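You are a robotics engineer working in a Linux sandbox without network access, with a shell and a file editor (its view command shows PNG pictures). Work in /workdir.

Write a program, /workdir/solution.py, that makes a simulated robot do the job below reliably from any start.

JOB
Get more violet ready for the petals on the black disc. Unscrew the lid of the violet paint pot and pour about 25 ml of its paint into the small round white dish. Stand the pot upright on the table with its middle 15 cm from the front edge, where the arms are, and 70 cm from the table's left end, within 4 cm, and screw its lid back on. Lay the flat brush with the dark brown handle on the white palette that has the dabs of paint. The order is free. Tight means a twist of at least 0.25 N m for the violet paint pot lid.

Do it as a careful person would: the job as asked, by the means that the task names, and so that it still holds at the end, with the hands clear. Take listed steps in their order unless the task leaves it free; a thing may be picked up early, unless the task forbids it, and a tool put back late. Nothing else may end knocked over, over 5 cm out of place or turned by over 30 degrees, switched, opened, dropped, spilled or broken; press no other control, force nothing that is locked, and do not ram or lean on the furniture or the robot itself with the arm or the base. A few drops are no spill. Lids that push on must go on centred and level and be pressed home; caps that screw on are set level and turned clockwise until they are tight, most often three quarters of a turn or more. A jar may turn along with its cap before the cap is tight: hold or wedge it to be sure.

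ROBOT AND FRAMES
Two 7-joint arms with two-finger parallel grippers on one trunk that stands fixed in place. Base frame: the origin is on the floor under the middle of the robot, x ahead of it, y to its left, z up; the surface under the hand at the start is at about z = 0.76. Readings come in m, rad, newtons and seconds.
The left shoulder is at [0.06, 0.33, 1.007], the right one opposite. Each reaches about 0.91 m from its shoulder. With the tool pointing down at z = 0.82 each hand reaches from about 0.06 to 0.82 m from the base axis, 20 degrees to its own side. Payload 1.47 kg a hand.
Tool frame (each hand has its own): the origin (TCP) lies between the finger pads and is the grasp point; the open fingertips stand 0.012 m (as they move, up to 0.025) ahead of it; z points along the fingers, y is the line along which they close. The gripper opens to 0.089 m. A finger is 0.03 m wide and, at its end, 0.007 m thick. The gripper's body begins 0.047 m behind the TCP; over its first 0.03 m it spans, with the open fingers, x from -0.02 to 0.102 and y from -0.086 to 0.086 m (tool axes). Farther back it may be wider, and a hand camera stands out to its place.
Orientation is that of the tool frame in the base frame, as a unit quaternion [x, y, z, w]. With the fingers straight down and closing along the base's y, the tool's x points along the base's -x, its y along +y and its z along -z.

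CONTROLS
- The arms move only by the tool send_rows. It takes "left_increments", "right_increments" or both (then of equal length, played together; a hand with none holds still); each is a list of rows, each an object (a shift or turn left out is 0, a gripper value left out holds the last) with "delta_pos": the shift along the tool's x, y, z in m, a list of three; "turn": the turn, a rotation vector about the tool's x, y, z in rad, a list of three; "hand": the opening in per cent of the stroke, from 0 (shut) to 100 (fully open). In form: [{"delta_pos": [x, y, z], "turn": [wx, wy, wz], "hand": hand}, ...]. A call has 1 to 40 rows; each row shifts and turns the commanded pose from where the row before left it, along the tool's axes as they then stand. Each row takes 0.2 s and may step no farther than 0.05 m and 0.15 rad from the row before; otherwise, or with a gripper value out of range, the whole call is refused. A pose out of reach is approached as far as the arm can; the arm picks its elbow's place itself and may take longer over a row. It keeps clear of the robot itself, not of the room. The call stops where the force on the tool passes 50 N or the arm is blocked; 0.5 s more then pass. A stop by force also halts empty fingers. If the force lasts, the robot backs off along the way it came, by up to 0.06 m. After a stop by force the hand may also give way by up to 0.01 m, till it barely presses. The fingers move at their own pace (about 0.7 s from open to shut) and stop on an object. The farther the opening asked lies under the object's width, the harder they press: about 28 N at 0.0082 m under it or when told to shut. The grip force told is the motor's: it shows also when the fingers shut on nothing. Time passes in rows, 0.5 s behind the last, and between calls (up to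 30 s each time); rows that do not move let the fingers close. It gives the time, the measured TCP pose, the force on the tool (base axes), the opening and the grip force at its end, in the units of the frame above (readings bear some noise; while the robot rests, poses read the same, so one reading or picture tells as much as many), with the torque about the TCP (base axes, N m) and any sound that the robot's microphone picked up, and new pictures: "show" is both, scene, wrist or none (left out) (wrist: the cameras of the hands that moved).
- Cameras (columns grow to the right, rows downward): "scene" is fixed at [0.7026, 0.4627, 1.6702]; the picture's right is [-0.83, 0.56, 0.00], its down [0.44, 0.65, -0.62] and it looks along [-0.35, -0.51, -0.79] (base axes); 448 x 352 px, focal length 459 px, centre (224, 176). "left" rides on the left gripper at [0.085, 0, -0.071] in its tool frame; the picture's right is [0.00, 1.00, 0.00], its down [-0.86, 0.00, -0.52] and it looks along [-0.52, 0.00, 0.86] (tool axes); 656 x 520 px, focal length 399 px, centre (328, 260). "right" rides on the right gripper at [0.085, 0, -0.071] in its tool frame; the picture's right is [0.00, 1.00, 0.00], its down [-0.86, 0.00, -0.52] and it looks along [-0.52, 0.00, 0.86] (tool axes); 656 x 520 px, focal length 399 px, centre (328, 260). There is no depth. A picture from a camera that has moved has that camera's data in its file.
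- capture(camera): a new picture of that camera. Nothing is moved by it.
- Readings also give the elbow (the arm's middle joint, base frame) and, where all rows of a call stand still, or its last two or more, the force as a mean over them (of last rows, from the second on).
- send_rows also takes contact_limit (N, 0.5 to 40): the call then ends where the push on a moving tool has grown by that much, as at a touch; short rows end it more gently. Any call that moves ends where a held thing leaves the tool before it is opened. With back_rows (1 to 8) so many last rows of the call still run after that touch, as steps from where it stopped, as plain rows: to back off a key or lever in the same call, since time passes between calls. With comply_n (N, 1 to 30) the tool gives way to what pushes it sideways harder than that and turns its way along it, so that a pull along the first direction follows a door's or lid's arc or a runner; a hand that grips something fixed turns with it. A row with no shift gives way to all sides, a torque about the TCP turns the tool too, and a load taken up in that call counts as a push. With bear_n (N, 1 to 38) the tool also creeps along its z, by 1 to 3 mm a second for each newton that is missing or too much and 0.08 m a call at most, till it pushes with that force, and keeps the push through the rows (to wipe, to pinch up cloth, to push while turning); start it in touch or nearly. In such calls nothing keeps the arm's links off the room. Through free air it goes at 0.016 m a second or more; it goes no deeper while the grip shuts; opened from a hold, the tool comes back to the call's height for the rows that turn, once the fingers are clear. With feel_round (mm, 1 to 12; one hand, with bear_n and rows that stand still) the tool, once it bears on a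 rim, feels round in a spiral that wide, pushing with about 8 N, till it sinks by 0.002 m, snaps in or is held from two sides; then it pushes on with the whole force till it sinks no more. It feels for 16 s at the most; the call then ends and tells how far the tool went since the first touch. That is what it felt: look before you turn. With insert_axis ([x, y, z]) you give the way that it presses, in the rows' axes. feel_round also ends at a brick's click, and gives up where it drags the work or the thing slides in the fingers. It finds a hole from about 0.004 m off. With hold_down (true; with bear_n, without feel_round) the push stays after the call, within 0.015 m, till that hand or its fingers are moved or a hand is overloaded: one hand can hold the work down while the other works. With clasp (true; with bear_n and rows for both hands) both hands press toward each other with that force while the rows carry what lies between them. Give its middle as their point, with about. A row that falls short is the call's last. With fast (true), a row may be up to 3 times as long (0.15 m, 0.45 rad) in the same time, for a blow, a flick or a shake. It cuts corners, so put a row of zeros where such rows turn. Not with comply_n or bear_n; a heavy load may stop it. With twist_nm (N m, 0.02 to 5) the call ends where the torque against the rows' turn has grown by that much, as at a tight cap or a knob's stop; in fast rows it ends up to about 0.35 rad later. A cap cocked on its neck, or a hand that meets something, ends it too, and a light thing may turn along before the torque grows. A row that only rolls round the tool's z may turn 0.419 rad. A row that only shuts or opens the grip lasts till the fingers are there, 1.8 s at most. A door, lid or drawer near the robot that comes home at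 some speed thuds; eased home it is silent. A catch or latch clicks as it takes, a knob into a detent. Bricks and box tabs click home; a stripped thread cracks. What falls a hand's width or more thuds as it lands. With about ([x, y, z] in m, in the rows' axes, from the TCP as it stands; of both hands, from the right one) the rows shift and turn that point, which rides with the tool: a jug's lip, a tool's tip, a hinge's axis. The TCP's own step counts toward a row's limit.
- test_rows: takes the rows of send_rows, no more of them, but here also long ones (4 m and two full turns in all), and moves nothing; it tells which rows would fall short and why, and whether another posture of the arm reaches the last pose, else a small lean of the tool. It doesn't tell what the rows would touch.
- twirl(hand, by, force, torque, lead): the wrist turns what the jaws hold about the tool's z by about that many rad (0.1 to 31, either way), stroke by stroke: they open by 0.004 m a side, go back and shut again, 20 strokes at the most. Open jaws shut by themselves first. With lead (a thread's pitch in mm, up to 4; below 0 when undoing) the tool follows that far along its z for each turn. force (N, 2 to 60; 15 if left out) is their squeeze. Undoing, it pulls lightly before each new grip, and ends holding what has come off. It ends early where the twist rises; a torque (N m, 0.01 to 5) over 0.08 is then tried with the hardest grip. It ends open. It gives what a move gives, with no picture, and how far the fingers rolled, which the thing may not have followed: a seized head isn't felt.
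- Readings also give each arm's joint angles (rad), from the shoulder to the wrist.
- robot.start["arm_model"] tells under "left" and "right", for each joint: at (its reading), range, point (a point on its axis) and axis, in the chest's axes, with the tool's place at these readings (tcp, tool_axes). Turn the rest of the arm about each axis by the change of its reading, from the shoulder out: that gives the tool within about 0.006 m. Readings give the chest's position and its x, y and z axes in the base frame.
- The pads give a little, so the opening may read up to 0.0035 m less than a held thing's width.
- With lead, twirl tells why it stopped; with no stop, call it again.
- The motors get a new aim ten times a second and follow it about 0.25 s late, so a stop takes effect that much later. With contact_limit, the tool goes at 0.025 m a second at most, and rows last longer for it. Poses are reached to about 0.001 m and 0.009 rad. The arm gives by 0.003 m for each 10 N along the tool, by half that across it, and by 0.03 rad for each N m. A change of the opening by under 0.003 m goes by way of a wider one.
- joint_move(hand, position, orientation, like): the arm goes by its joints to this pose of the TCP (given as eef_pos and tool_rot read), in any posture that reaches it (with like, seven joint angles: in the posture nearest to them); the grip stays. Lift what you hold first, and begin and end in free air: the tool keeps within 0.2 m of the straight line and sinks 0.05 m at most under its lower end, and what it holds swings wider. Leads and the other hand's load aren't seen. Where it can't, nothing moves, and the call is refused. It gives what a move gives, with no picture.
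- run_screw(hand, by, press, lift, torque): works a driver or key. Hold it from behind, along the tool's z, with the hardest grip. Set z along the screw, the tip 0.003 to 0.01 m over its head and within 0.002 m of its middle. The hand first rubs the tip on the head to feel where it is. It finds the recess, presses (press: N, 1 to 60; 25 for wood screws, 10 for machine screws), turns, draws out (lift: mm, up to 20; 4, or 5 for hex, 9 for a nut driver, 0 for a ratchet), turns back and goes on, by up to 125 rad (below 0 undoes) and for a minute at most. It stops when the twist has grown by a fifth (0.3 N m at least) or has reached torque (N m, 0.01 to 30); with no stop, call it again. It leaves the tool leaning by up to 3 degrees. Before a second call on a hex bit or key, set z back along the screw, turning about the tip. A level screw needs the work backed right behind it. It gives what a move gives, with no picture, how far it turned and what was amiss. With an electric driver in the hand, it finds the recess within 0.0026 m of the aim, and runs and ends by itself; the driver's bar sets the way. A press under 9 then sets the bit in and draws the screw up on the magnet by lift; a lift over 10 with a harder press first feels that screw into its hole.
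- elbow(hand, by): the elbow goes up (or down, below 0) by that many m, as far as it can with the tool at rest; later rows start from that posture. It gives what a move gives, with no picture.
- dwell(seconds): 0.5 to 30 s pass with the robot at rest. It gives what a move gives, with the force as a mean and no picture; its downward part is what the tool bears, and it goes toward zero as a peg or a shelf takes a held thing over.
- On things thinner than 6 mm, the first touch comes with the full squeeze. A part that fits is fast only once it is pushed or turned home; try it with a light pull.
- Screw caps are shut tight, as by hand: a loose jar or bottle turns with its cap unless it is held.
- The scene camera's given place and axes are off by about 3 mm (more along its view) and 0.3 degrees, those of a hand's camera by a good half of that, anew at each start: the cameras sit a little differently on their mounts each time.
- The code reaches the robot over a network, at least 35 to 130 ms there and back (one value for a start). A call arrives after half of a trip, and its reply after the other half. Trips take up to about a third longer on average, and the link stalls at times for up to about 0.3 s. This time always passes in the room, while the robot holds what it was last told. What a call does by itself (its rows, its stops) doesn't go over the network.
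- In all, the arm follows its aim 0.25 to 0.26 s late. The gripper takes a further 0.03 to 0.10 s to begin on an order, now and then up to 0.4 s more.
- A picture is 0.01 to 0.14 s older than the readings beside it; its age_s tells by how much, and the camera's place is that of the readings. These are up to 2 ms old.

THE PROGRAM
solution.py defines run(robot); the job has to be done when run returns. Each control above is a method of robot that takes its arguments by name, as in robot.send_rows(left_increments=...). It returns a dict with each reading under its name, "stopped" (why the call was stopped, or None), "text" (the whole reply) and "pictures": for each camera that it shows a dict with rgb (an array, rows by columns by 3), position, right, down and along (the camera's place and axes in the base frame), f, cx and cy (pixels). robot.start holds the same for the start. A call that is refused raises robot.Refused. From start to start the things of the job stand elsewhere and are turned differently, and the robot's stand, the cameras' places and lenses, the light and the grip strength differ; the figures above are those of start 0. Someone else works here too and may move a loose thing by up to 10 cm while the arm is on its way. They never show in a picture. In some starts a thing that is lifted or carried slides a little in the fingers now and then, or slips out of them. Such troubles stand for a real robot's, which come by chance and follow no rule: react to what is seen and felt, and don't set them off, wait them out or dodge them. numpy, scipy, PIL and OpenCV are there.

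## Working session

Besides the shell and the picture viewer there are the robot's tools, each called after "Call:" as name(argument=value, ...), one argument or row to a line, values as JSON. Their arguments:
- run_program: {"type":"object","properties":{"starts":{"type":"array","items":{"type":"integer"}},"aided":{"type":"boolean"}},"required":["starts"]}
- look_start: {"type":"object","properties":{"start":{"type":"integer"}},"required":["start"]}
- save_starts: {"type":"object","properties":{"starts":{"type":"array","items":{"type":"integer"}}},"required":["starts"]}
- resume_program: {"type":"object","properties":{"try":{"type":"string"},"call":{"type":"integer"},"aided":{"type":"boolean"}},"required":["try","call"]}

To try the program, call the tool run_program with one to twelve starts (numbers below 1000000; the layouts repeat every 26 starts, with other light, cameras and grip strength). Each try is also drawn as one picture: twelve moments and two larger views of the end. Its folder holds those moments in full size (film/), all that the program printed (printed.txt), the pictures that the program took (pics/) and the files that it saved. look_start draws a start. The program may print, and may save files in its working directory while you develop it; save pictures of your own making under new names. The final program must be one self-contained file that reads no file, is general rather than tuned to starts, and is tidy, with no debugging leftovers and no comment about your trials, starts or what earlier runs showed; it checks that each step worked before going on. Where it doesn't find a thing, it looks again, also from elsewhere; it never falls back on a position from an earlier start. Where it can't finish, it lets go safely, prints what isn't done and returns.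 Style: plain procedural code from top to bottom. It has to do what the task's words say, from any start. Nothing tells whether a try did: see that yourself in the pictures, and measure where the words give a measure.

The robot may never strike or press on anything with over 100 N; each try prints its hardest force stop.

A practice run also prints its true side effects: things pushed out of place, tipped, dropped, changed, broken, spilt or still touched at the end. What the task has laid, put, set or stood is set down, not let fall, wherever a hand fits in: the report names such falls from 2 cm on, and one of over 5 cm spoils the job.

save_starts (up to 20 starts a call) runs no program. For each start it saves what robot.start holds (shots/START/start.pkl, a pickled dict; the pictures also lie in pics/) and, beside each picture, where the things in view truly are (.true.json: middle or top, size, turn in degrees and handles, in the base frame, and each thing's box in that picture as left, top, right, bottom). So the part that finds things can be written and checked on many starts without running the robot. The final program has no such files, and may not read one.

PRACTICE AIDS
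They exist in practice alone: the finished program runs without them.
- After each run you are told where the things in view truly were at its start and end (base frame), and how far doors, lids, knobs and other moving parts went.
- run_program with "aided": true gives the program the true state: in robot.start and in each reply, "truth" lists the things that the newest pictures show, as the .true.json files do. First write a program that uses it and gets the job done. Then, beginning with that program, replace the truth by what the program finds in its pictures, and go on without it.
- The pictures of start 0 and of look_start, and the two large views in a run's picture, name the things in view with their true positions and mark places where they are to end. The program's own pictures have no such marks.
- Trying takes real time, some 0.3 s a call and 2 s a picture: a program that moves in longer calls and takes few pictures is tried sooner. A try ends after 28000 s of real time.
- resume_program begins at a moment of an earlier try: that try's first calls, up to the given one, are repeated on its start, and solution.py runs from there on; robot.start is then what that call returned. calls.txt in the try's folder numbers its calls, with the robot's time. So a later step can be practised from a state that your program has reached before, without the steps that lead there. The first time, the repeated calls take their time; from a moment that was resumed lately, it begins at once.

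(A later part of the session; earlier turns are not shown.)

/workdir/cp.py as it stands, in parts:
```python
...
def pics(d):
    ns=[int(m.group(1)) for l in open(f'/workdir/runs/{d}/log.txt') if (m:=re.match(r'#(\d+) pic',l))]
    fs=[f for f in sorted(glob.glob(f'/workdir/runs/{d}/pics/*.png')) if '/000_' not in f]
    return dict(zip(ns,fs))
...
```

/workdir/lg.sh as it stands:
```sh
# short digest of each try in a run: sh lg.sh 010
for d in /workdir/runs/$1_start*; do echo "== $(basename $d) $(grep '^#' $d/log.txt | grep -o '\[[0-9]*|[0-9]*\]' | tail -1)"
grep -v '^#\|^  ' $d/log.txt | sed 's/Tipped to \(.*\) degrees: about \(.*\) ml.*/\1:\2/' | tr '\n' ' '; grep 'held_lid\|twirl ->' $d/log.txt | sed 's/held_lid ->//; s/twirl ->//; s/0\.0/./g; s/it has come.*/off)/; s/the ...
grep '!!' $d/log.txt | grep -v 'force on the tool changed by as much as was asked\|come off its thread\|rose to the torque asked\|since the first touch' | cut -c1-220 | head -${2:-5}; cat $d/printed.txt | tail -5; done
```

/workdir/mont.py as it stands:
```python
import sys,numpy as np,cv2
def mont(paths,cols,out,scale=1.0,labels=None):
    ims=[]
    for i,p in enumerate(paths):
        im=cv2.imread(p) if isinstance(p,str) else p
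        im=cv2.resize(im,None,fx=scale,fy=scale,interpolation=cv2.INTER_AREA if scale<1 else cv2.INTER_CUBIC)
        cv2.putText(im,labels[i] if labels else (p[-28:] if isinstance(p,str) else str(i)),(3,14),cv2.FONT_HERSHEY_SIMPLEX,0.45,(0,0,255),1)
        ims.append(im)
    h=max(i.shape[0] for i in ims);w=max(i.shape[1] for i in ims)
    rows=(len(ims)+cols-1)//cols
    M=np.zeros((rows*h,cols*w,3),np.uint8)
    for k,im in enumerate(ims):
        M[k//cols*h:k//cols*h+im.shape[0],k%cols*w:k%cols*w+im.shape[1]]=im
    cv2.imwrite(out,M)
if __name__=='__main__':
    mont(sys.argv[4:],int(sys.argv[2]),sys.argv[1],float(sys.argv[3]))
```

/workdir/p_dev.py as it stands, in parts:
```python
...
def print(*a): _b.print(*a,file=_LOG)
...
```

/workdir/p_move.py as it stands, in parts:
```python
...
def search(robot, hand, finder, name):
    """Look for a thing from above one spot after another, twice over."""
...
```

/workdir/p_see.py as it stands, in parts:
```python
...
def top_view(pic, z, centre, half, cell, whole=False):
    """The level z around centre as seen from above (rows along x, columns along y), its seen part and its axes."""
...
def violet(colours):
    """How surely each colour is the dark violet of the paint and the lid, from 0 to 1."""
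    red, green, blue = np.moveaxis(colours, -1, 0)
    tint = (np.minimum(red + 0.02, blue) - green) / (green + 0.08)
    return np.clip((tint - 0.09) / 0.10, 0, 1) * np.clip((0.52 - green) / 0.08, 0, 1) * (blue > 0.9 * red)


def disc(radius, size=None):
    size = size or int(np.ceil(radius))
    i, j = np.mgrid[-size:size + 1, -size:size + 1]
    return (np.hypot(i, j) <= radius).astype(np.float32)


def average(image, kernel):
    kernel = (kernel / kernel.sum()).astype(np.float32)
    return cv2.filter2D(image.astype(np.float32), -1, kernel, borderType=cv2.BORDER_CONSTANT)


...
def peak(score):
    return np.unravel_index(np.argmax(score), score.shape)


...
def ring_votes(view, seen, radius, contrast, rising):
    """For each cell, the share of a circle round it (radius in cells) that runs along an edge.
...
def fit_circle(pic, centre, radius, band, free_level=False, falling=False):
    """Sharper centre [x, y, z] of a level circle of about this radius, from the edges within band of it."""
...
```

```bash
cd /workdir && ls runs/013_start60 runs/013_start60/film | head -40; cat cp.py; python3 cp.py runs/013_start60 107 119; cat runs/013_start60/printed.txt; head -40 runs/013_start60/log.txt | cut -c1-150
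```

```text
runs/013_start60:
calls.txt
film
film.png
log.txt
pics
printed.txt
solution.py

runs/013_start60/film:
00_0s.png
01_27s.png
02_49s.png
03_65s.png
04_90s.png
05_131s.png
06_163s.png
07_182s.png
08_215s.png
09_244s.png
10_302s.png
11_320s.png
# pictures by call number: python3 cp.py run_start n1 n2 ... -> file names
import sys,glob,re
def pics(d):
    ns=[int(m.group(1)) for l in open(f'/workdir/runs/{d}/log.txt') if (m:=re.match(r'#(\d+) pic',l))]
    fs=[f for f in sorted(glob.glob(f'/workdir/runs/{d}/pics/*.png')) if '/000_' not in f]
    return dict(zip(ns,fs))
if __name__=='__main__':
    p=pics(sys.argv[1]); print(' '.join(p[int(n)] for n in sys.argv[2:]))
#1 [4|5] survey L[0.3298, 0.6206, 1.1501] az80 q4 1.61 q7 -2.47 w0.0888 F0 R[0.34, -0.1499, 1.1499] az0 q4 1.72 q7 -2.40 w0.0889 F1
#2 pic left
#3 pic right
#4 [8|13] survey L[0.339, 0.1985, 1.1523] az-0 q4 1.76 q7 -2.70 w0.0888 F0 R[0.5802, -0.1603, 1.1002] az0 q4 0.97 q7 -3.06 w0.0889 F1
#5 pic left
#6 pic right
  find_edge -> (0.7484 -0.0043)
  find_edge -> (0.1861 0.0009)
  find_edge -> (0.1880 0.0001)
  find_dish -> (0.9771 [ 0.3888 -0.1251])
  find_dish -> (0.7121 [ 0.3894 -0.1235])
  find_dish -> None
  find_palette -> (0.6096 [ 0.5871 -0.252 ] [1. 0.] [-0. -1.])
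  find_palette -> None
  find_palette -> (0.9154 [ 0.5875 -0.2465] [1. 0.] [-0. -1.])
  find_brush -> (0.9829 [ 0.6891 -0.0949] [-0.5061  0.8625])
  find_brush -> (0.7515 [0.7731 0.426 ] [-0.0044  1.    ])
  find_brush -> (0.9826 [ 0.6894 -0.0941] [-0.5053  0.8629])
  find_violet -> (0.8261 [0.4123 0.1332])
  find_violet -> (0.9741 [0.4155 0.1498])
  find_violet -> None
#7 [27|65] travel<pick_brush R[0.6898, -0.0954, 0.8336] az-60 q4 1.15 q7 -2.08 w0.0246 F1
#8 pic right
  find_brush -> (1.0000 [ 0.6884 -0.0939] [-0.5136  0.858 ])
#9 [29|70] pick_brush<lay_brush R[0.6893, -0.0942, 0.8055] az-60 q4 1.17 q7 -2.10 w0.0246 F0
#10 [31|73] touch<pick_brush R[0.6891, -0.0952, 0.7863] az-60 q4 1.18 q7 -2.10 w0.0246 F2 !! stopped in row 7 (right hand): the force on the tool chan
#11 [32|75] shift<pick_brush R[0.6888, -0.0953, 0.7873] az-60 q4 1.18 q7 -2.10 w0.0246 F1
#12 [33|77] grip<pick_brush R[0.6888, -0.0953, 0.7873] az-60 q4 1.18 q7 -2.10 w0.0088 F0
#13 [35|79] shift<pick_brush R[0.6896, -0.0954, 0.8566] az-60 q4 1.13 q7 -2.07 w0.0088 F1
#14 [36|81] shift<travel R[0.6894, -0.0953, 0.9205] az-60 q4 1.00 q7 -2.04 w0.0088 F1
#15 [42|91] travel<overlook R[0.5387, -0.407, 1.0891] az-180 q4 1.93 q7 -0.71 w0.0088 F0
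#16 pic right
  find_palette -> (0.8191 [ 0.5905 -0.2495] [1. 0.] [-0. -1.])
#17 [46|100] travel<put_brush R[0.5839, -0.2654, 0.818] az-180 q4 1.92 q7 -0.53 w0.0088 F2
#18 [49|105] touch<put_brush R[0.5832, -0.265, 0.7883] az-180 q4 1.93 q7 -0.55 w0.0088 F0 !! stopped in row 10 (right hand): the force on the tool cha
#19 [50|107] shift<put_brush R[0.5822, -0.2652, 0.7879] az-180 q4 1.94 q7 -0.55 w0.0088 F1
#20 [51|109] grip<lay_brush R[0.5826, -0.2649, 0.7888] az-180 q4 1.94 q7 -0.55 w0.0243 F1
#21 [52|110] shift<lay_brush R[0.5824, -0.265, 0.8594] az-180 q4 1.91 q7 -0.49 w0.0243 F0
#22 [54|112] grip<view_palette R[0.5825, -0.2653, 0.8596] az-180 q4 1.91 q7 -0.49 w0.089 F0
#23 [55|114] shift<travel R[0.5823, -0.2648, 0.9198] az-180 q4 1.84 q7 -0.45 w0.089 F1Traceback (most recent call last):
  File "/workdir/cp.py", line 8, in <module>
    p=pics(sys.argv[1]); print(' '.join(p[int(n)] for n in sys.argv[2:]))
  File "/workdir/cp.py", line 4, in pics
    ns=[int(m.group(1)) for l in open(f'/workdir/runs/{d}/log.txt') if (m:=re.match(r'#(\d+) pic',l))]
                                 ~~~~^^^^^^^^^^^^^^^^^^^^^^^^^^^^^^
FileNotFoundError: [Errno 2] No such file or directory: '/workdir/runs/runs/013_start60/log.txt'
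```

```bash
cd /workdir && python3 mont.py v/a.png 2 0.8 $(python3 cp.py 013_start60 107 119) && cat runs/013_start60/calls.txt | sed -n 98,112p | cut -c1-200
```

```text
98 272.1 s send_rows
99 273.8 s send_rows
100 275.4 s send_rows
101 278.6 s send_rows
102 283.8 s send_rows
103 286.2 s send_rows
104 287.4 s send_rows
105 289.0 s send_rows
106 290.2 s send_rows
107 290.2 s capture
108 291.6 s send_rows
109 291.6 s capture
110 293.5 s send_rows
111 293.6 s capture
112 296.5 s send_rows
```

View /workdir/v/a.png

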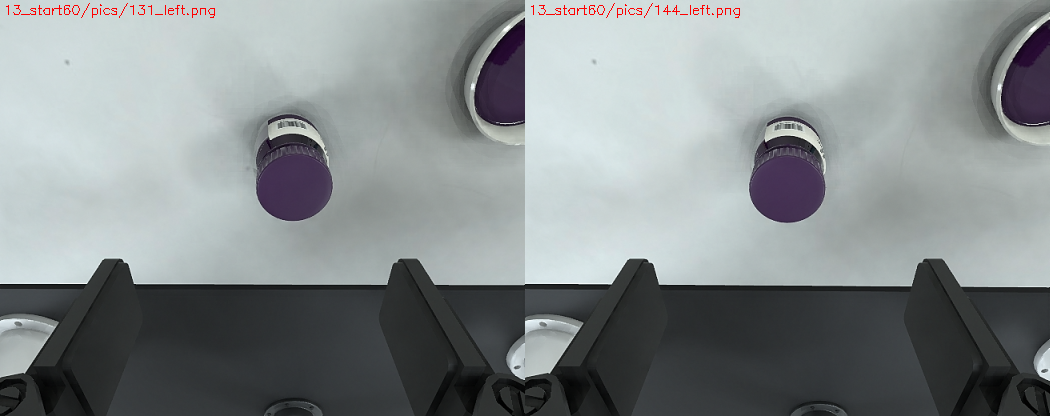

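View /workdir/runs/013_start60/film.png

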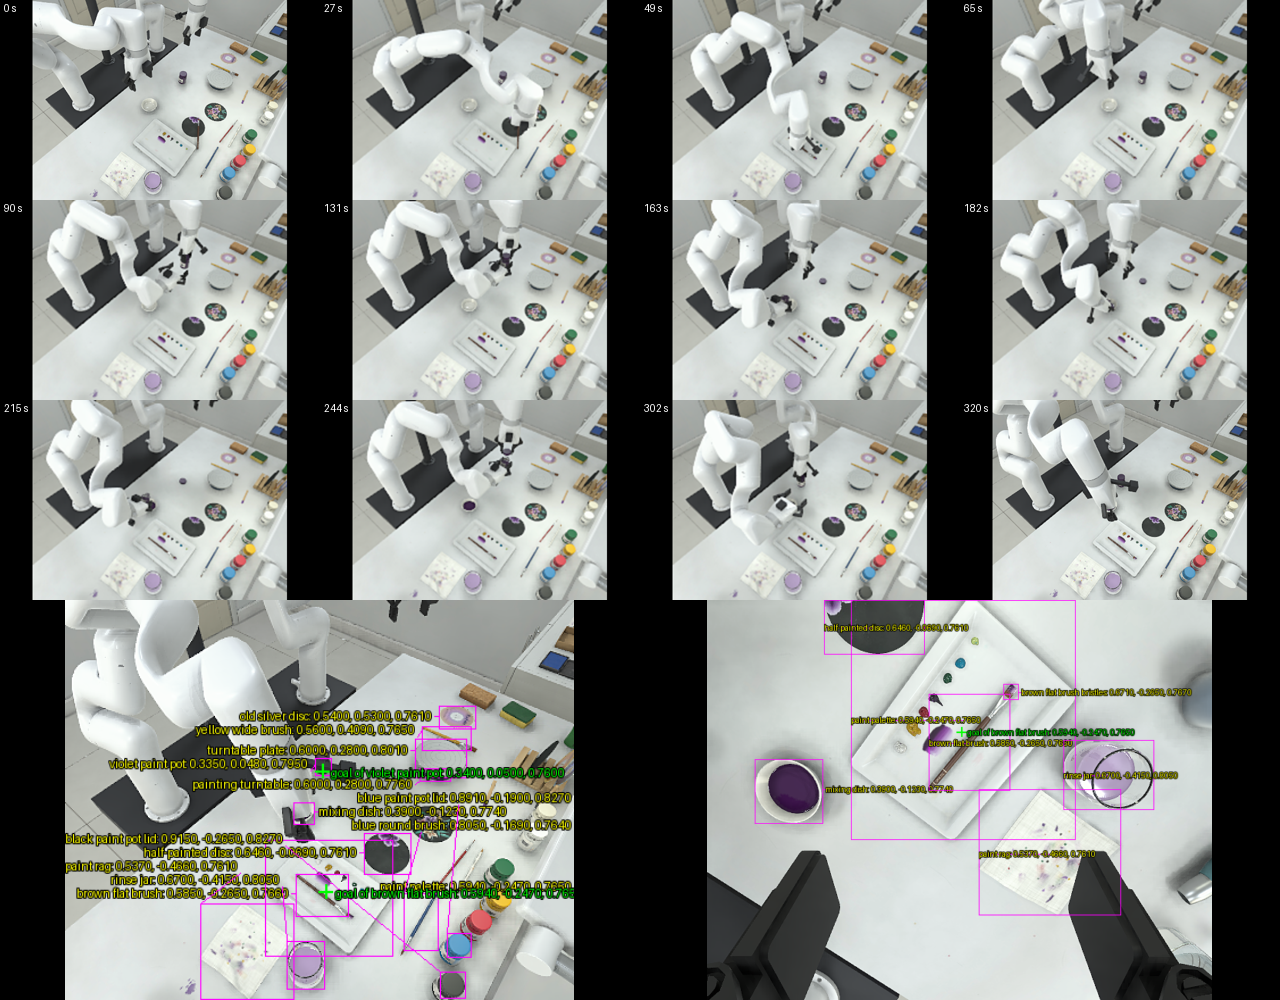

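```bash
cd /workdir && cat > t_slide.py <<'EOF'
import sys,re,glob,json,numpy as np,cv2
from cp import pics
for d in sorted(glob.glob(f'/workdir/runs/{sys.argv[1]}_start*')):
    d=d.split('/')[-1]; p=pics(d)
    L=open(f'/workdir/runs/{d}/log.txt').read().split('\n')
    ns=[]; last=''
    for l in L:
        if re.match(r'#\d+ \[',l): last=l
        m=re.match(r'#(\d+) pic right',l)
        if m and ('twirl' in last or 'present' in last or 'shut_pot' in last): ns.append(int(m.group(1)))
    ims=[cv2.imread(p[n]) for n in ns]
    out=[]
    for im in ims[1:]:
        a=cv2.cvtColor(ims[0],6).astype(np.float32)[150:330,190:470]; b=cv2.cvtColor(im,6).astype(np.float32)[150:330,190:470]
        out.append(np.round(cv2.phaseCorrelate(a,b)[0],1).tolist())
    tz=[re.search(r'[LR]\[[^\]]*, ([\d.]+)\]',l).group(1) for l in L if 'touch<put_' in l or 'touch<pick' in l]
    print(d,ns,out,tz)
EOF
python3 t_slide.py 013; sh lg.sh 013 2>/dev/null | cut -c1-260
```

```text
013_start60 [44, 91] [[-0.0, -0.1]] ['0.7863', '0.7883', '0.7839', '0.8416', '0.8384']
013_start61 [44, 92] [[1.6, -1.4]] ['0.7874', '0.7895', '0.7839', '0.8462']
013_start62 [44, 91] [[0.0, -0.3]] ['0.7874', '0.7894', '0.7839', '0.8388']
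013_start63 [44, 91] [[0.1, 0.0]] ['0.7863', '0.7879', '0.7838', '0.8408']
013_start64 [44, 91] [[-0.3, 1.6]] ['0.7866', '0.7876', '0.784', '0.8427']
013_start65 [44, 91] [[-0.1, -0.1]] ['0.7863', '0.7889', '0.7839', '0.8431']
013_start66 [44, 91] [[-0.1, -0.2]] ['0.7876', '0.7898', '0.7839', '0.8425']
013_start67 [44, 91] [[0.1, -0.2]] ['0.7863', '0.7883', '0.784', '0.8432']
== 013_start60 [320|1081]
60.0:13.4 65.8:19.7 68.4:23.8  [-.027 -.014 .062] [-.024 -.018 .054] (5.4110 off) [ .023 -.005 .058] [-.015 -.017 .121] (4.4510 tight)
== 013_start61 [344|1146]
60.0:12.8 66.2:20.3 68.4:24.2  [ .001 -.017 .059] [ .007 -.019 .052] (6.6500 off) [-.034 .001 .097] [-.012 -.017 .109] (4.5380 tight)
== 013_start62 [319|1166]
60.0:13.1 66.0:20.5 68.1:25.8  [-.027 .002 .072] [-.018 .004 .064] (5.4280 off) [ .013 -.01 .09 ] [-.029 -.001 .124] (4.5380 tight)
== 013_start63 [319|1163]
60.0:12.9 66.1:20.6 68.2:24.9  [-.021 .002 .056] [-.018 .007 .055] (5.6030 off) [-.007 -.01 .067] [-.01 .007 .113] (4.5900 tight)
== 013_start64 [304|1039]
60.0:12.7 66.2:20.9 68.1:24.0  [-.049 .008 .094] [-.044 .004 .084] (5.4280 off) [-.044 .015 .085] [-.035 .007 .155] (4.4510 tight)
== 013_start65 [310|1170]
60.0:14.0 65.5:19.4 68.2:23.9  [ .02 -.009 .01 ] [ .023 -.006 0. ] (5.6030 off) [-.02 -.015 .039] [ .026 -.007 .07 ] (4.5730 tight)
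== 013_start66 [301|1102]
60.0:14.7 65.2:20.0 67.5:23.1  [-.011 -0. .039] [ .003 -.001 .029] (5.4280 off) [.047 .015 .032] [.015 .002 .098] (4.4510 tight)
== 013_start67 [326|1137]
60.0:12.8 66.2:20.2 68.5:23.8  [-.033 .033 .07 ] [-.026 .031 .064] (6.3010 off) [-.024 .011 .072] [-.033 .032 .12 ] (4.4680 tight)
```

```bash
cd /workdir && for s in 60 61; do grep 'hand_over\|twirl<\|present\|hand_back\|withdraw\|put_down\|shut_pot\|held_lid\|unscrew' runs/013_start$s/log.txt | cut -c1-170; echo; done
```

```text
#26 [65|130] travel<hand_over R[0.4195, -0.1795, 1.0506] az90 q4 2.01 q7 1.10 w0.089 F0
#27 [69|136] hand_over<attempt R[0.4596, -0.1399, 0.9299] az90 q4 2.34 q7 0.48 w0.089 F1
#30 [78|150] take<hand_over L[0.4203, 0.1519, 0.8733] az180 q4 2.43 q7 0.42 w0.0888 F1
  held_lid -> [-0.0027 -0.0014  0.0062]
#35 [87|165] hand_over<attempt L[0.4226, 0.1505, 0.9641] az180 q4 2.27 q7 0.39 w0.0438 F1
  held_lid -> [-0.0024 -0.0018  0.0054]
#37 [90|173] hand_over<attempt R[0.4228, 0.0906, 0.9142] az90 q4 2.35 q7 0.59 w0.089 F1
#38 [95|181] touch<hand_over R[0.4222, 0.1512, 0.9122] az90 q4 2.23 q7 0.62 w0.089 F0
#39 [96|185] grip<hand_over R[0.4213, 0.1513, 0.9118] az90 q4 2.23 q7 0.62 w0.0495 F3
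#40 [98|187] grip<hand_over L[0.422, 0.1507, 0.9647] az-180 q4 2.27 q7 0.39 w0.0626 F1
#41 [99|190] hand_over<attempt L[0.422, 0.1506, 0.9646] az-180 q4 2.27 q7 0.39 w0.0626 F1
#42 [131|255] twirl<unscrew L[0.4225, 0.1511, 0.9739] az-49 q4 2.25 q7 2.62 w0.0436 F2 !! stopped: it has come off its thread and is still held
  held_lid -> [ 0.0023 -0.0005  0.0058]
#45 [134|264] shift<unscrew L[0.4226, 0.1517, 1.0243] az-49 q4 2.13 q7 2.61 w0.0436 F1
#48 [141|281] travel<put_down L[0.421, 0.1507, 0.8086] az-49 q4 2.48 q7 2.80 w0.0436 F1
#49 [143|289] touch<put_down L[0.422, 0.1511, 0.7839] az-49 q4 2.49 q7 2.86 w0.0436 F2 !! stopped in row 9 (left hand): the force on the tool changed by as much as was as
#50 [144|291] grip<put_down L[0.422, 0.1511, 0.7838] az-49 q4 2.49 q7 2.86 w0.0667 F1
#51 [146|296] shift<put_down L[0.4211, 0.1509, 0.8532] az-49 q4 2.45 q7 2.71 w0.0667 F1
#81 [220|898] shut_pot<attempt R[0.4606, -0.1396, 0.9294] az90 q4 2.34 q7 0.48 w0.0495 F1
#84 [226|908] take<shut_pot L[0.4244, 0.1537, 0.8138] az180 q4 2.48 q7 0.44 w0.0592 F1
#89 [234|930] travel<present L[0.4217, 0.1503, 1.0247] az180 q4 2.14 q7 0.44 w0.0435 F1
#90 [238|938] present<shut_pot R[0.4213, 0.1513, 0.9119] az90 q4 2.23 q7 0.61 w0.0495 F0
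  held_lid -> [-0.0015 -0.0017  0.0121]
#93 [244|952] travel<shut_pot L[0.4207, 0.1551, 1.0052] az-61 q4 2.19 q7 2.45 w0.0435 F0
#94 [246|956] shut_pot<attempt L[0.42, 0.1547, 0.989] az-61 q4 2.24 q7 2.45 w0.0435 F0
#95 [252|972] shut_pot<attempt L[0.4207, 0.1517, 0.9717] az-62 q4 2.28 q7 2.45 w0.0435 F2 !! the left tool went since the first touch: [-0.0005, -0.0022, -0.0052] stopped
#96 [270|1004] twirl<shut_pot L[0.4205, 0.1512, 0.9679] az77 q4 2.28 q7 -1.33 w0.0645 F1 !! stopped: the twist at the wrist rose to the torque asked for
#97 [271|1005] grip<hand_back L[0.4205, 0.1512, 0.9679] az77 q4 2.28 q7 -1.33 w0.0645 F1
#98 [272|1007] hand_back<attempt L[0.4207, 0.1513, 0.9653] az77 q4 2.29 q7 -1.33 w0.0645 F1
#99 [274|1009] grip<hand_back L[0.4206, 0.1513, 0.9654] az77 q4 2.29 q7 -1.33 w0.0433 F1
#100 [275|1013] grip<withdraw R[0.4209, 0.1509, 0.9099] az90 q4 2.23 q7 0.60 w0.0885 F1
#101 [279|1018] withdraw<hand_back R[0.4609, -0.1402, 0.9289] az90 q4 2.33 q7 0.47 w0.0885 F1
#102 [284|1026] travel<put_down L[0.3381, 0.0492, 0.8633] az-180 q4 2.47 q7 0.76 w0.0433 F0
#103 [286|1030] touch<put_down L[0.3392, 0.048, 0.8416] az-180 q4 2.48 q7 0.78 w0.0433 F1 !! stopped in row 9 (left hand): the force on the tool changed by as much as was
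#104 [287|1032] grip<put_down L[0.3383, 0.049, 0.8414] az-180 q4 2.49 q7 0.78 w0.0662 F0
#105 [289|1034] shift<put_down L[0.3383, 0.0481, 0.9113] az-180 q4 2.40 q7 0.73 w0.0667 F0
#114 [300|1048] travel<put_down L[0.3379, 0.0489, 0.8632] az180 q4 2.47 q7 0.74 w0.0432 F2
#115 [302|1051] touch<put_down L[0.3375, 0.0488, 0.8384] az180 q4 2.49 q7 0.76 w0.0432 F1 !! stopped in row 9 (left hand): the force on the tool changed by as much as was
#116 [303|1053] grip<put_down L[0.3375, 0.0488, 0.8384] az180 q4 2.49 q7 0.76 w0.0671 F1
#117 [305|1054] shift<put_down L[0.3373, 0.05, 0.9087] az180 q4 2.41 q7 0.71 w0.0671 F1

#26 [66|132] travel<hand_over R[0.42, -0.18, 1.0508] az90 q4 2.10 q7 1.89 w0.0888 F1
#27 [70|137] hand_over<attempt R[0.461, -0.1386, 0.9311] az90 q4 2.34 q7 0.46 w0.0888 F0
#30 [80|150] take<hand_over L[0.4184, 0.2508, 0.8724] az-180 q4 2.55 q7 0.17 w0.0886 F1
  held_lid -> [ 0.0001 -0.0017  0.0059]
#35 [88|166] hand_over<attempt L[0.4174, 0.2528, 0.9629] az180 q4 2.40 q7 0.16 w0.0438 F2
  held_lid -> [ 0.0007 -0.0019  0.0052]
#37 [92|176] hand_over<attempt R[0.4175, 0.193, 0.9125] az90 q4 2.10 q7 0.38 w0.0888 F1
#38 [97|184] touch<hand_over R[0.4174, 0.2527, 0.9117] az90 q4 1.92 q7 0.38 w0.0888 F1
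#39 [98|188] grip<hand_over R[0.4192, 0.2519, 0.9112] az90 q4 1.92 q7 0.38 w0.0495 F3
#40 [99|190] grip<hand_over L[0.4174, 0.2524, 0.9627] az180 q4 2.40 q7 0.15 w0.0625 F0
#41 [101|193] hand_over<attempt L[0.4191, 0.2528, 0.9641] az180 q4 2.39 q7 0.15 w0.0625 F1
#42 [132|263] twirl<unscrew L[0.4176, 0.2535, 0.973] az21 q4 2.30 q7 3.00 w0.0435 F1 !! stopped: it has come off its thread and is still held
  held_lid -> [-0.0034  0.0001  0.0097]
#45 [134|273] shift<unscrew L[0.4165, 0.2533, 1.0235] az21 q4 2.17 q7 2.95 w0.0435 F1
#48 [142|298] travel<put_down L[0.4185, 0.252, 0.8101] az21 q4 2.50 q7 2.85 w0.0435 F1
#49 [145|305] touch<put_down L[0.4169, 0.2511, 0.7839] az21 q4 2.51 q7 2.83 w0.0435 F1 !! stopped in row 9 (left hand): the force on the tool changed by as much as was as
#50 [146|307] grip<put_down L[0.4174, 0.2518, 0.7841] az21 q4 2.50 q7 2.83 w0.0666 F0
#51 [148|311] shift<put_down L[0.4178, 0.2521, 0.8542] az21 q4 2.47 q7 2.88 w0.0666 F1
#82 [231|929] shut_pot<attempt R[0.46, -0.1389, 0.9299] az90 q4 2.34 q7 0.46 w0.0487 F1
#85 [236|940] take<shut_pot L[0.415, 0.2549, 0.8144] az180 q4 2.62 q7 0.15 w0.0582 F1
#90 [245|959] travel<present L[0.419, 0.2539, 1.0222] az180 q4 2.25 q7 0.03 w0.0434 F1
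#91 [250|970] present<shut_pot R[0.4186, 0.2518, 0.9112] az90 q4 1.92 q7 0.38 w0.0487 F1
  held_lid -> [-0.0012 -0.0017  0.0109]
#94 [259|989] travel<shut_pot L[0.4198, 0.2543, 1.001] az9 q4 2.31 q7 -2.79 w0.0434 F1
#95 [260|992] shut_pot<attempt L[0.4178, 0.2572, 0.982] az9 q4 2.36 q7 -2.80 w0.0434 F1
#96 [275|1020] shut_pot<attempt L[0.4196, 0.2509, 0.9677] az7 q4 2.39 q7 -2.81 w0.0434 F2 !! the left tool went since the first touch: [0.0008, -0.0055, -0.0049] stopped 
#97 [310|1085] twirl<shut_pot L[0.4184, 0.2504, 0.9634] az149 q4 2.40 q7 -0.41 w0.0643 F1 !! stopped: the twist at the wrist rose to the torque asked for
#98 [311|1088] grip<hand_back L[0.4184, 0.2504, 0.9633] az149 q4 2.40 q7 -0.41 w0.0643 F1
#99 [313|1091] hand_back<attempt L[0.4184, 0.2506, 0.9643] az149 q4 2.40 q7 -0.41 w0.0643 F1
#100 [314|1095] grip<hand_back L[0.4185, 0.2508, 0.9644] az149 q4 2.40 q7 -0.41 w0.043 F2
#101 [316|1097] grip<withdraw R[0.4176, 0.2518, 0.9084] az90 q4 1.92 q7 0.37 w0.0884 F0
#102 [320|1106] withdraw<hand_back R[0.461, -0.1405, 0.9314] az90 q4 2.33 q7 0.47 w0.0884 F1
#103 [323|1113] travel<put_down L[0.3402, 0.1523, 0.8627] az180 q4 2.67 q7 0.37 w0.043 F1
#104 [325|1118] touch<put_down L[0.3406, 0.151, 0.8462] az180 q4 2.69 q7 0.38 w0.043 F1 !! stopped in row 7 (left hand): the force on the tool changed by as much as was a
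#105 [326|1120] grip<put_down L[0.3406, 0.151, 0.8462] az180 q4 2.69 q7 0.38 w0.0663 F1
#106 [328|1122] shift<put_down L[0.3394, 0.1517, 0.9158] az180 q4 2.59 q7 0.35 w0.0663 F1
```

```bash
cd /workdir && cat > t_diff.py <<'EOF'
import sys,cv2,numpy as np
from cp import pics
rows=[]
for a in sys.argv[1:]:
    d,n1,n2=a.split(':'); p=pics(d)
    A,B=[cv2.imread(p[int(n)])[60:400,150:510] for n in (n1,n2)]
    g=lambda x:cv2.cvtColor(x,6)
    rows.append(np.hstack([A,B,np.dstack([g(A),g(B),g(B)])]))
cv2.imwrite('v/a.png',np.vstack(rows))
EOF
python3 t_diff.py 013_start61:44:92 013_start64:44:91 013_start60:44:91; grep -n 'R\[' runs/013_start61/log.txt | sed -n 22,60p | cut -c1-120 | awk '{print $1,$3,$(NF-1)}' | tr '\n' ';'
```

```text
64:#38 touch<hand_over w0.0888;65:#39 grip<hand_over w0.0495;76:#47 lay_lid_aside<open_pot w0.0492;84:#55 poise<pour w0.0487;88:#58 tip<pour w0.0487;89:#59 tip<pour w0.0487;91:#61 tip<pour w0.0487;93:#63 tip<pour w0.0487;98:#65 tip<pour w0.0487;99:#66 tip<pour w0.0487;101:#68 tip<pour w0.0487;103:#70 tip<pour w0.0487;108:#72 tip<pour w0.0487;109:#73 tip<pour w0.0487;111:#75 tip<pour w0.0487;113:#77 tip<pour w0.0487;119:#80 tip<pour w0.0487;121:#82 shut_pot<attempt w0.0487;134:#91 present<shut_pot w0.0487;147:#101 grip<withdraw w0.0884;148:#102 withdraw<hand_back w0.0884;159:#110 R[0.4197, w0.0884;160:#111 grip<view_palette w0.0884;161:#112 travel<overlook w0.0884;
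```

View /workdir/v/a.png

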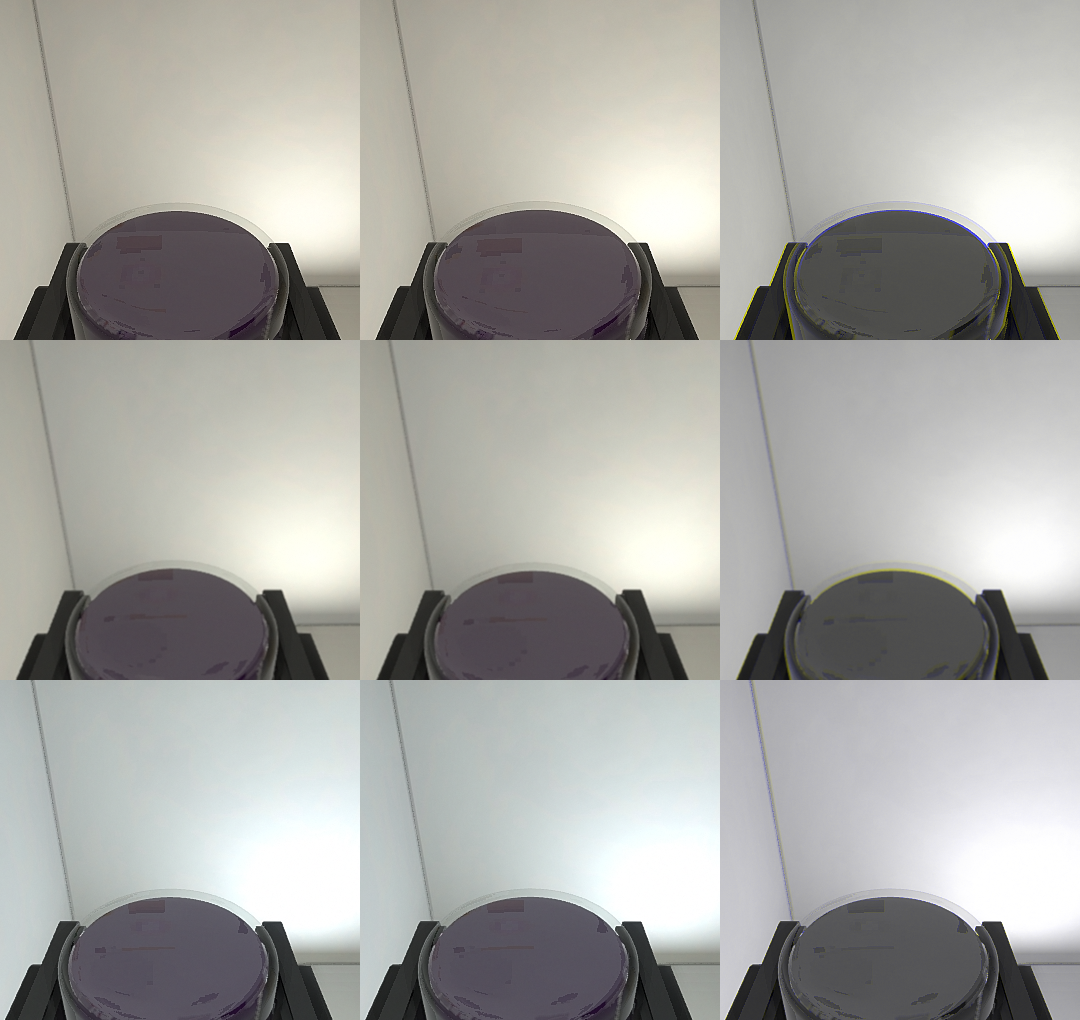

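```bash
cd /workdir && sed -i 's/\[60:400,150:510\]/[250:520,150:510]/' t_diff.py && python3 t_diff.py 013_start61:44:92 013_start64:44:91 013_start62:44:91 013_start66:44:91; for s in 60 61 62 63 64 65 66 67; do grep 'since the first' runs/013_start$s/log.txt | sed 's/.*first touch: //' | cut -c1-30;  grep 'R\[' runs/013_start$s/log.txt | grep -o 'w0.04[0-9]*\|w0.05[0-9]*' | uniq -c | tr -s ' \n' ' '; echo; done
```

```text
[-0.0005, -0.0022, -0.0052] st
 18 w0.0495 
[0.0008, -0.0055, -0.0049] sto
 1 w0.0495 1 w0.0492 16 w0.0487 
[-0.003, -0.0009, 0.0011]
 18 w0.0497 
[-0.0014, 0.0037, -0.0051] sto
 18 w0.0495 
[-0.0026, -0.0006, -0.0047] st
 2 w0.0494 16 w0.0492 
[0.0, -0.0013, -0.0047] stoppe
 18 w0.0498 
[-0.0018, -0.0012, -0.0048] st
 18 w0.049 
[0.0016, 0.0004, -0.005] stopp
 7 w0.0498 11 w0.049 
```

View /workdir/v/a.png

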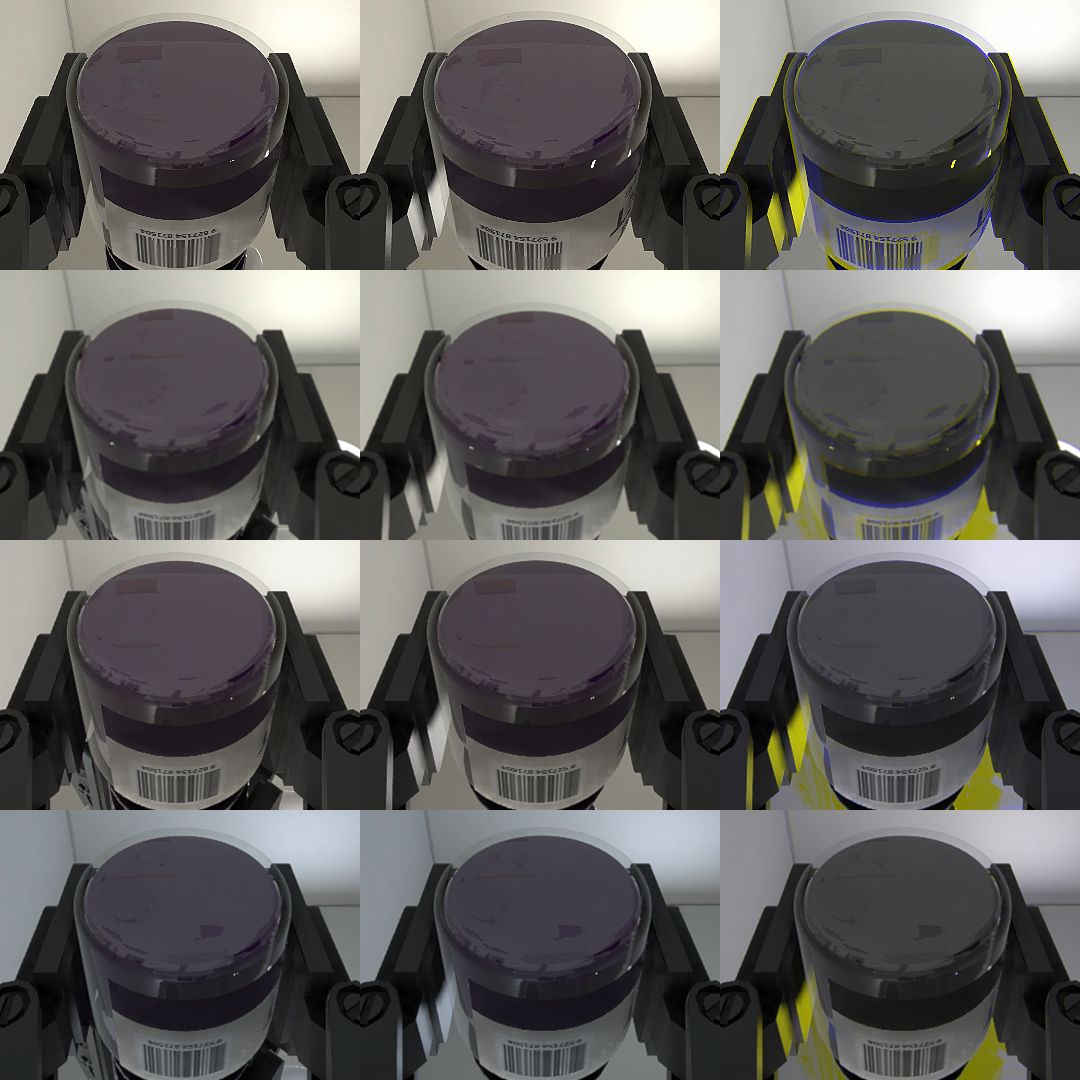

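```bash
cd /workdir && python3 - <<'EOF'
import cv2,numpy as np
from cp import pics
ims=[]
for d,n in (('013_start60',92),('013_start61',93),('013_start64',92),('013_start65',92),('013_start66',92),('013_start67',92)):
    p=pics(d); 
    if n not in p or 'left' not in p[n]: n=[k for k in p if k>=90 and 'left' in p[k]][0]
    ims.append(cv2.resize(cv2.imread(p[n])[160:400,208:448],None,fx=1.6,fy=1.6,interpolation=cv2.INTER_CUBIC))
cv2.imwrite('v/a.png',np.vstack([np.hstack(ims[:3]),np.hstack(ims[3:])]))
EOF
cat runs/013_start60/pics/*_left.json | head -c 600
```

```text
{"position": [0.3398, 0.1839, 1.1297], "right": [0.0006, 1.0, -0.0008], "down": [0.8557, -0.0001, 0.5174], "along": [0.5174, -0.0011, -0.8557], "f": 398.8, "cx": 328.0, "cy": 260.0, "age_s": 0.026}{"position": [0.3172, 0.5508, 1.2346], "right": [-0.9853, 0.1706, -0.0031], "down": [0.1579, 0.9185, 0.3624], "along": [0.0647, 0.3566, -0.932], "f": 398.8, "cx": 328.0, "cy": 260.0, "age_s": 0.031}{"position": [0.2803, 0.2, 1.2464], "right": [0.0038, 1.0, -0.0033], "down": [0.9756, -0.003, 0.2196], "along": [0.2196, -0.0041, -0.9756], "f": 398.8, "cx": 328.0, "cy": 260.0, "age_s": 0.047}{"position":
```

View /workdir/v/a.png

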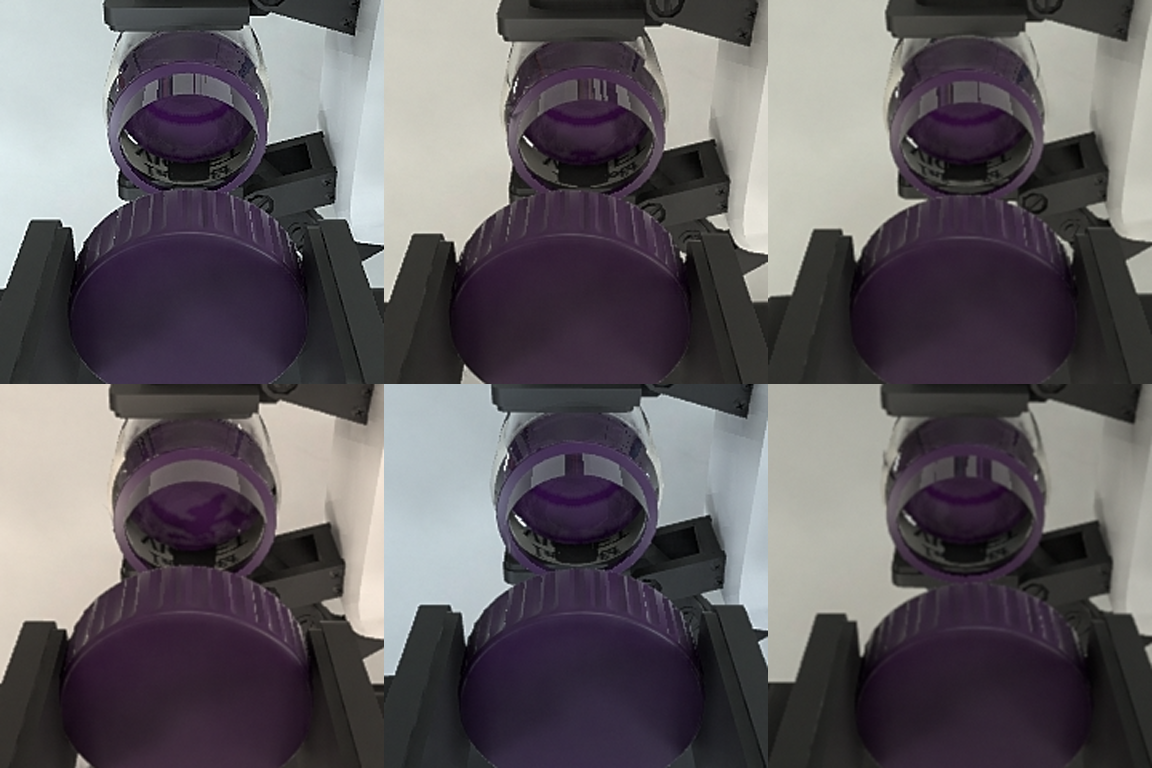

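```bash
cd /workdir && cat data.py | head -30; cat > t_mouth.py <<'EOF'
import re,glob,json,sys
exec(open('p_head.py').read()+open('p_see.py').read()+open('p_move.py').read())
from cp import pics
def load(f,opening=0.0435):
    pic=json.load(open(f[:-4]+'.json')); pic['rgb']=cv2.imread(f)[...,::-1].copy(); pic['position']=np.array(pic['position']); pic['opening']=opening; return pic
def cases(runs):
    for r in runs:
      for d in sorted(glob.glob(f'/workdir/runs/{r}_start*')):
        d=d.split('/')[-1]; p=pics(d); L=open(f'/workdir/runs/{d}/log.txt').read().split('\n')
        vec=lambda l,h:np.array(eval(re.search(h+r'(\[[^\]]*\])',l).group(1)))
        for i,l in enumerate(L):
            if 'travel<present' in l and any('present<shut_pot' in x for x in L[i:i+2]):
                n=[int(m.group(1)) for x in L[i:i+6] if (m:=re.match(r'#(\d+) pic left',x))]
                if not n: continue
                end=[x for x in L[i:] if 'twirl<shut_pot' in x]
                lid=[x for x in L[i:i+8] if 'find_lid_top' in x][0]
                yield d,load(p[n[0]]),vec(l,'L'),vec(L[i+1],'R'),vec(end[0],'L') if end else None,np.array([float(v) for v in re.findall(r'-?[\d.]+',lid.split('->')[1])])
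if __name__=='__main__':
    ims=[]
    for d,pic,l,r,end,lid in cases(['013']):
        z=l[2]-0.06-0.0045-0.002
        v,seen,xs,ys=top_view(pic,z,l[:2],(0.03,0.03),0.0002,whole=True)
        im=np.clip(v[...,::-1]*255*1.3,0,255).astype(np.uint8).copy()
        for rr in (0.0175,0.020): cv2.circle(im,(150,150),int(rr/0.0002),(0,255,0),1)
        ims.append(im); print(d,l,r,end,lid)
    cv2.imwrite('v/a.png',np.vstack([np.hstack(ims[:4]),np.hstack(ims[4:8])]))
EOF
python3 t_mouth.py
```

```text
import cv2,numpy as np,json,glob,pickle
def load(f):
    c=json.load(open(f[:-4]+'.json')); c={k:(np.array(v,float) if isinstance(v,list) else v) for k,v in c.items()}
    c['rgb']=cv2.imread(f)[:,:,::-1].copy(); c['file']=f; return c
def truth(s):
    T={}
    for f in glob.glob(f'shots/{s%26}/pics/*.true.json'):
        j=json.load(open(f)); j=j['things'] if isinstance(j,dict) else j
        for t in j: T[t['name']]=t
    return T
def save(ims,cols,out='v/a.png',scale=1):
    ims=[np.clip(i,0,255).astype(np.uint8) for i in ims]; ims=[np.dstack([i]*3) if i.ndim==2 else i for i in ims]
    h=max(i.shape[0] for i in ims); w=max(i.shape[1] for i in ims)
    ims=[np.pad(i,((0,h-i.shape[0]+2),(0,w-i.shape[1]+2),(0,0))) for i in ims]
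    while len(ims)%cols: ims.append(ims[0]*0)
    m=np.vstack([np.hstack(ims[i:i+cols]) for i in range(0,len(ims),cols)])
    if scale!=1: m=cv2.resize(m,None,fx=scale,fy=scale,interpolation=cv2.INTER_AREA if scale<1 else cv2.INTER_CUBIC)
    cv2.imwrite(out,m[:,:,::-1])
S6=[0,2,3,4,5,6,7,8,9,10,11,12]
013_start60 [0.4217 0.1503 1.0247] [0.4213 0.1513 0.9119] [0.4205 0.1512 0.9679] [0.4202 0.1521 1.0123]
013_start61 [0.419  0.2539 1.0222] [0.4186 0.2518 0.9112] [0.4184 0.2504 0.9634] [0.4179 0.2558 1.0112]
013_start62 [0.4724 0.1507 1.0236] [0.4725 0.1502 0.915 ] [0.4729 0.149  0.9746] [0.4695 0.151  1.011 ]
013_start63 [0.421  0.2001 1.0255] [0.4204 0.1985 0.915 ] [0.4208 0.1997 0.9692] [0.4201 0.1994 1.014 ]
013_start64 [0.4227 0.1526 1.0269] [0.4219 0.1515 0.9107] [0.422  0.1513 0.9692] [0.4193 0.1519 1.0113]
013_start65 [0.4174 0.2036 1.0253] [0.4174 0.2019 0.9128] [0.4183 0.2005 0.9674] [0.42   0.2043 1.018 ]
013_start66 [0.4727 0.1529 1.0264] [0.4722 0.1531 0.914 ] [0.4722 0.1516 0.9687] [0.4743 0.1525 1.0162]
013_start67 [0.4202 0.1464 1.0245] [0.421  0.1483 0.9137] [0.4215 0.1471 0.9672] [0.4168 0.1431 1.0126]
```

View /workdir/v/a.png

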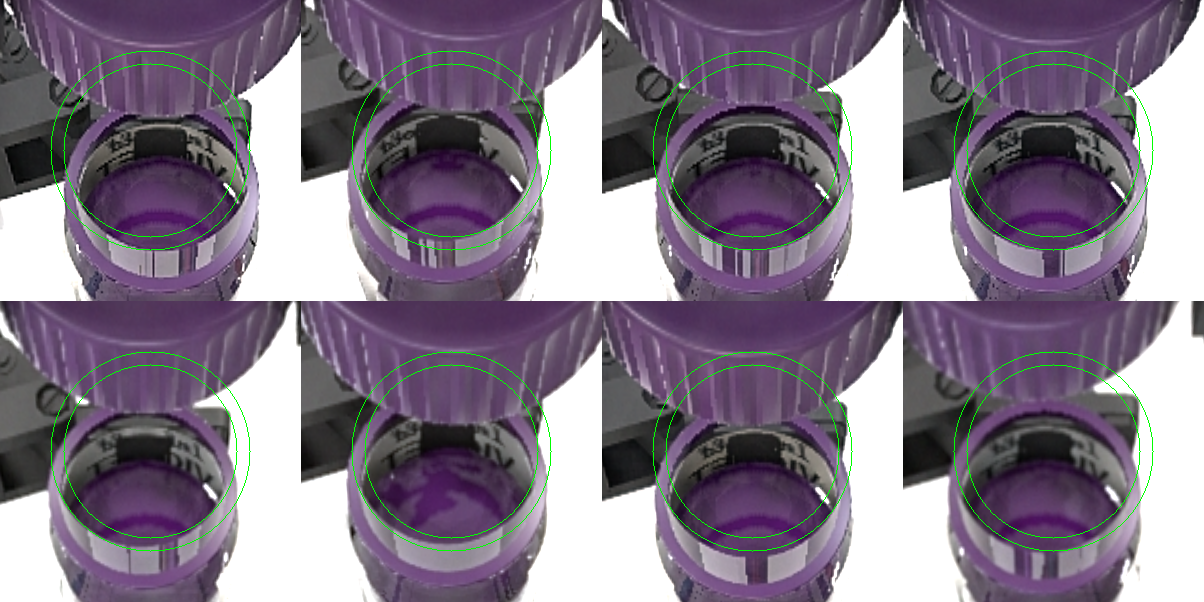

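```bash
cd /workdir && cat > t_mouth2.py <<'EOF'
from t_mouth import *
def find_collar(pic, guess, RO=0.0205, RI=0.0180, reach=0.012, rises=np.arange(-0.012,0.0121,0.002)):
    cell, best = 0.0005, None
    for rise in rises:
        z = guess[2] + rise
        view, seen, xs, ys = top_view(pic, z, guess, [reach + RO + 0.003] * 2, cell, whole=True)
        ring = disc(RO / cell - 0.5) - disc(RI / cell + 0.5, int(np.ceil(RO / cell - 0.5)))
        votes = (ring_votes(view, seen, RO / cell, 0.04, 1.0) + ring_votes(view, seen, RI / cell, 0.04, 1.0)) / 2
        votes *= average(violet(view), ring) * (np.hypot(xs[:, None] - guess[0], ys[None, :] - guess[1]) <= reach)
        i, j = peak(votes)
        if best is None or votes[i, j] > best[0]:
            best = votes[i, j], [xs[i], ys[j], z]
    return best[0], np.array(best[1]), fit_circle(pic, best[1], RO, 0.0009, free_level=True), fit_circle(pic, best[1], RI, 0.0009, free_level=True)
if __name__=='__main__':
  ims=[]
  for d,pic,l,r,end,lid in cases(['013']):
    g=np.r_[r[:2],r[2]-0.026+0.0735-0.015]
    s,c0,c,ci=find_collar(pic,g)
    off=lid[:2]-l[:2]
    print(d[-2:],round(s,2),'grid',np.round((c0-g)*1e3,1),'outer',np.round((c-g)*1e3,1),'inner',np.round((ci-g)*1e3,1),'lid-tcp',np.round(off*1e3,1),'end-R',np.round((end-r)[:2]*1e3,1))
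    v,seen,xs,ys=top_view(pic,c[2],c[:2],(0.03,0.03),0.0002,whole=True)
    im=np.clip(v[...,::-1]*255*1.3,0,255).astype(np.uint8).copy()
    for rr in (0.018,0.0205):
        for a in np.arange(0,6.28,0.15): cv2.circle(im,(int(round(150+rr/0.0002*np.cos(a))),int(round(150+rr/0.0002*np.sin(a)))),1,(0,255,0),-1)
    ims.append(im)
  cv2.imwrite('v/a.png',np.vstack([np.hstack(ims[:4]),np.hstack(ims[4:8])]))
EOF
python3 t_mouth2.py
```

```text
60 0.55 grid [4.5 1.  6. ] outer [5.9 1.3 8. ] inner [4.3 1.3 5.6] lid-tcp [-1.5  1.8] end-R [-0.8 -0.1]
61 0.55 grid [2.5 0.5 4. ] outer [3.5 0.7 5.5] inner [1.5 0.4 2.3] lid-tcp [-1.1  1.9] end-R [-0.2 -1.4]
62 0.61 grid [5. 1. 4.] outer [6.3 0.9 5.4] inner [4.6 0.9 3.3] lid-tcp [-2.9  0.3] end-R [ 0.4 -1.2]
63 0.57 grid [6.  0.5 6. ] outer [6.2 0.6 6.4] inner [5.4 0.6 5.3] lid-tcp [-0.9 -0.7] end-R [0.4 1.2]
64 0.55 grid [ 1.5 -0.5  4. ] outer [ 3.1 -0.6  6.8] inner [ 0.8 -0.9  2.8] lid-tcp [-3.4 -0.7] end-R [ 0.1 -0.2]
65 0.49 grid [ 4.5  1.  10. ] outer [ 5.7  0.8 11.6] inner [3.7 0.5 8.3] lid-tcp [2.6 0.7] end-R [ 0.9 -1.4]
66 0.55 grid [7. 0. 8.] outer [ 7.3 -0.1  8.2] inner [ 6.  -0.2  6.1] lid-tcp [ 1.6 -0.4] end-R [ 0.  -1.5]
67 0.62 grid [ 4. -4.  4.] outer [ 4.6 -3.8  5.3] inner [ 2.6 -3.9  2. ] lid-tcp [-3.4 -3.3] end-R [ 0.5 -1.2]
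```

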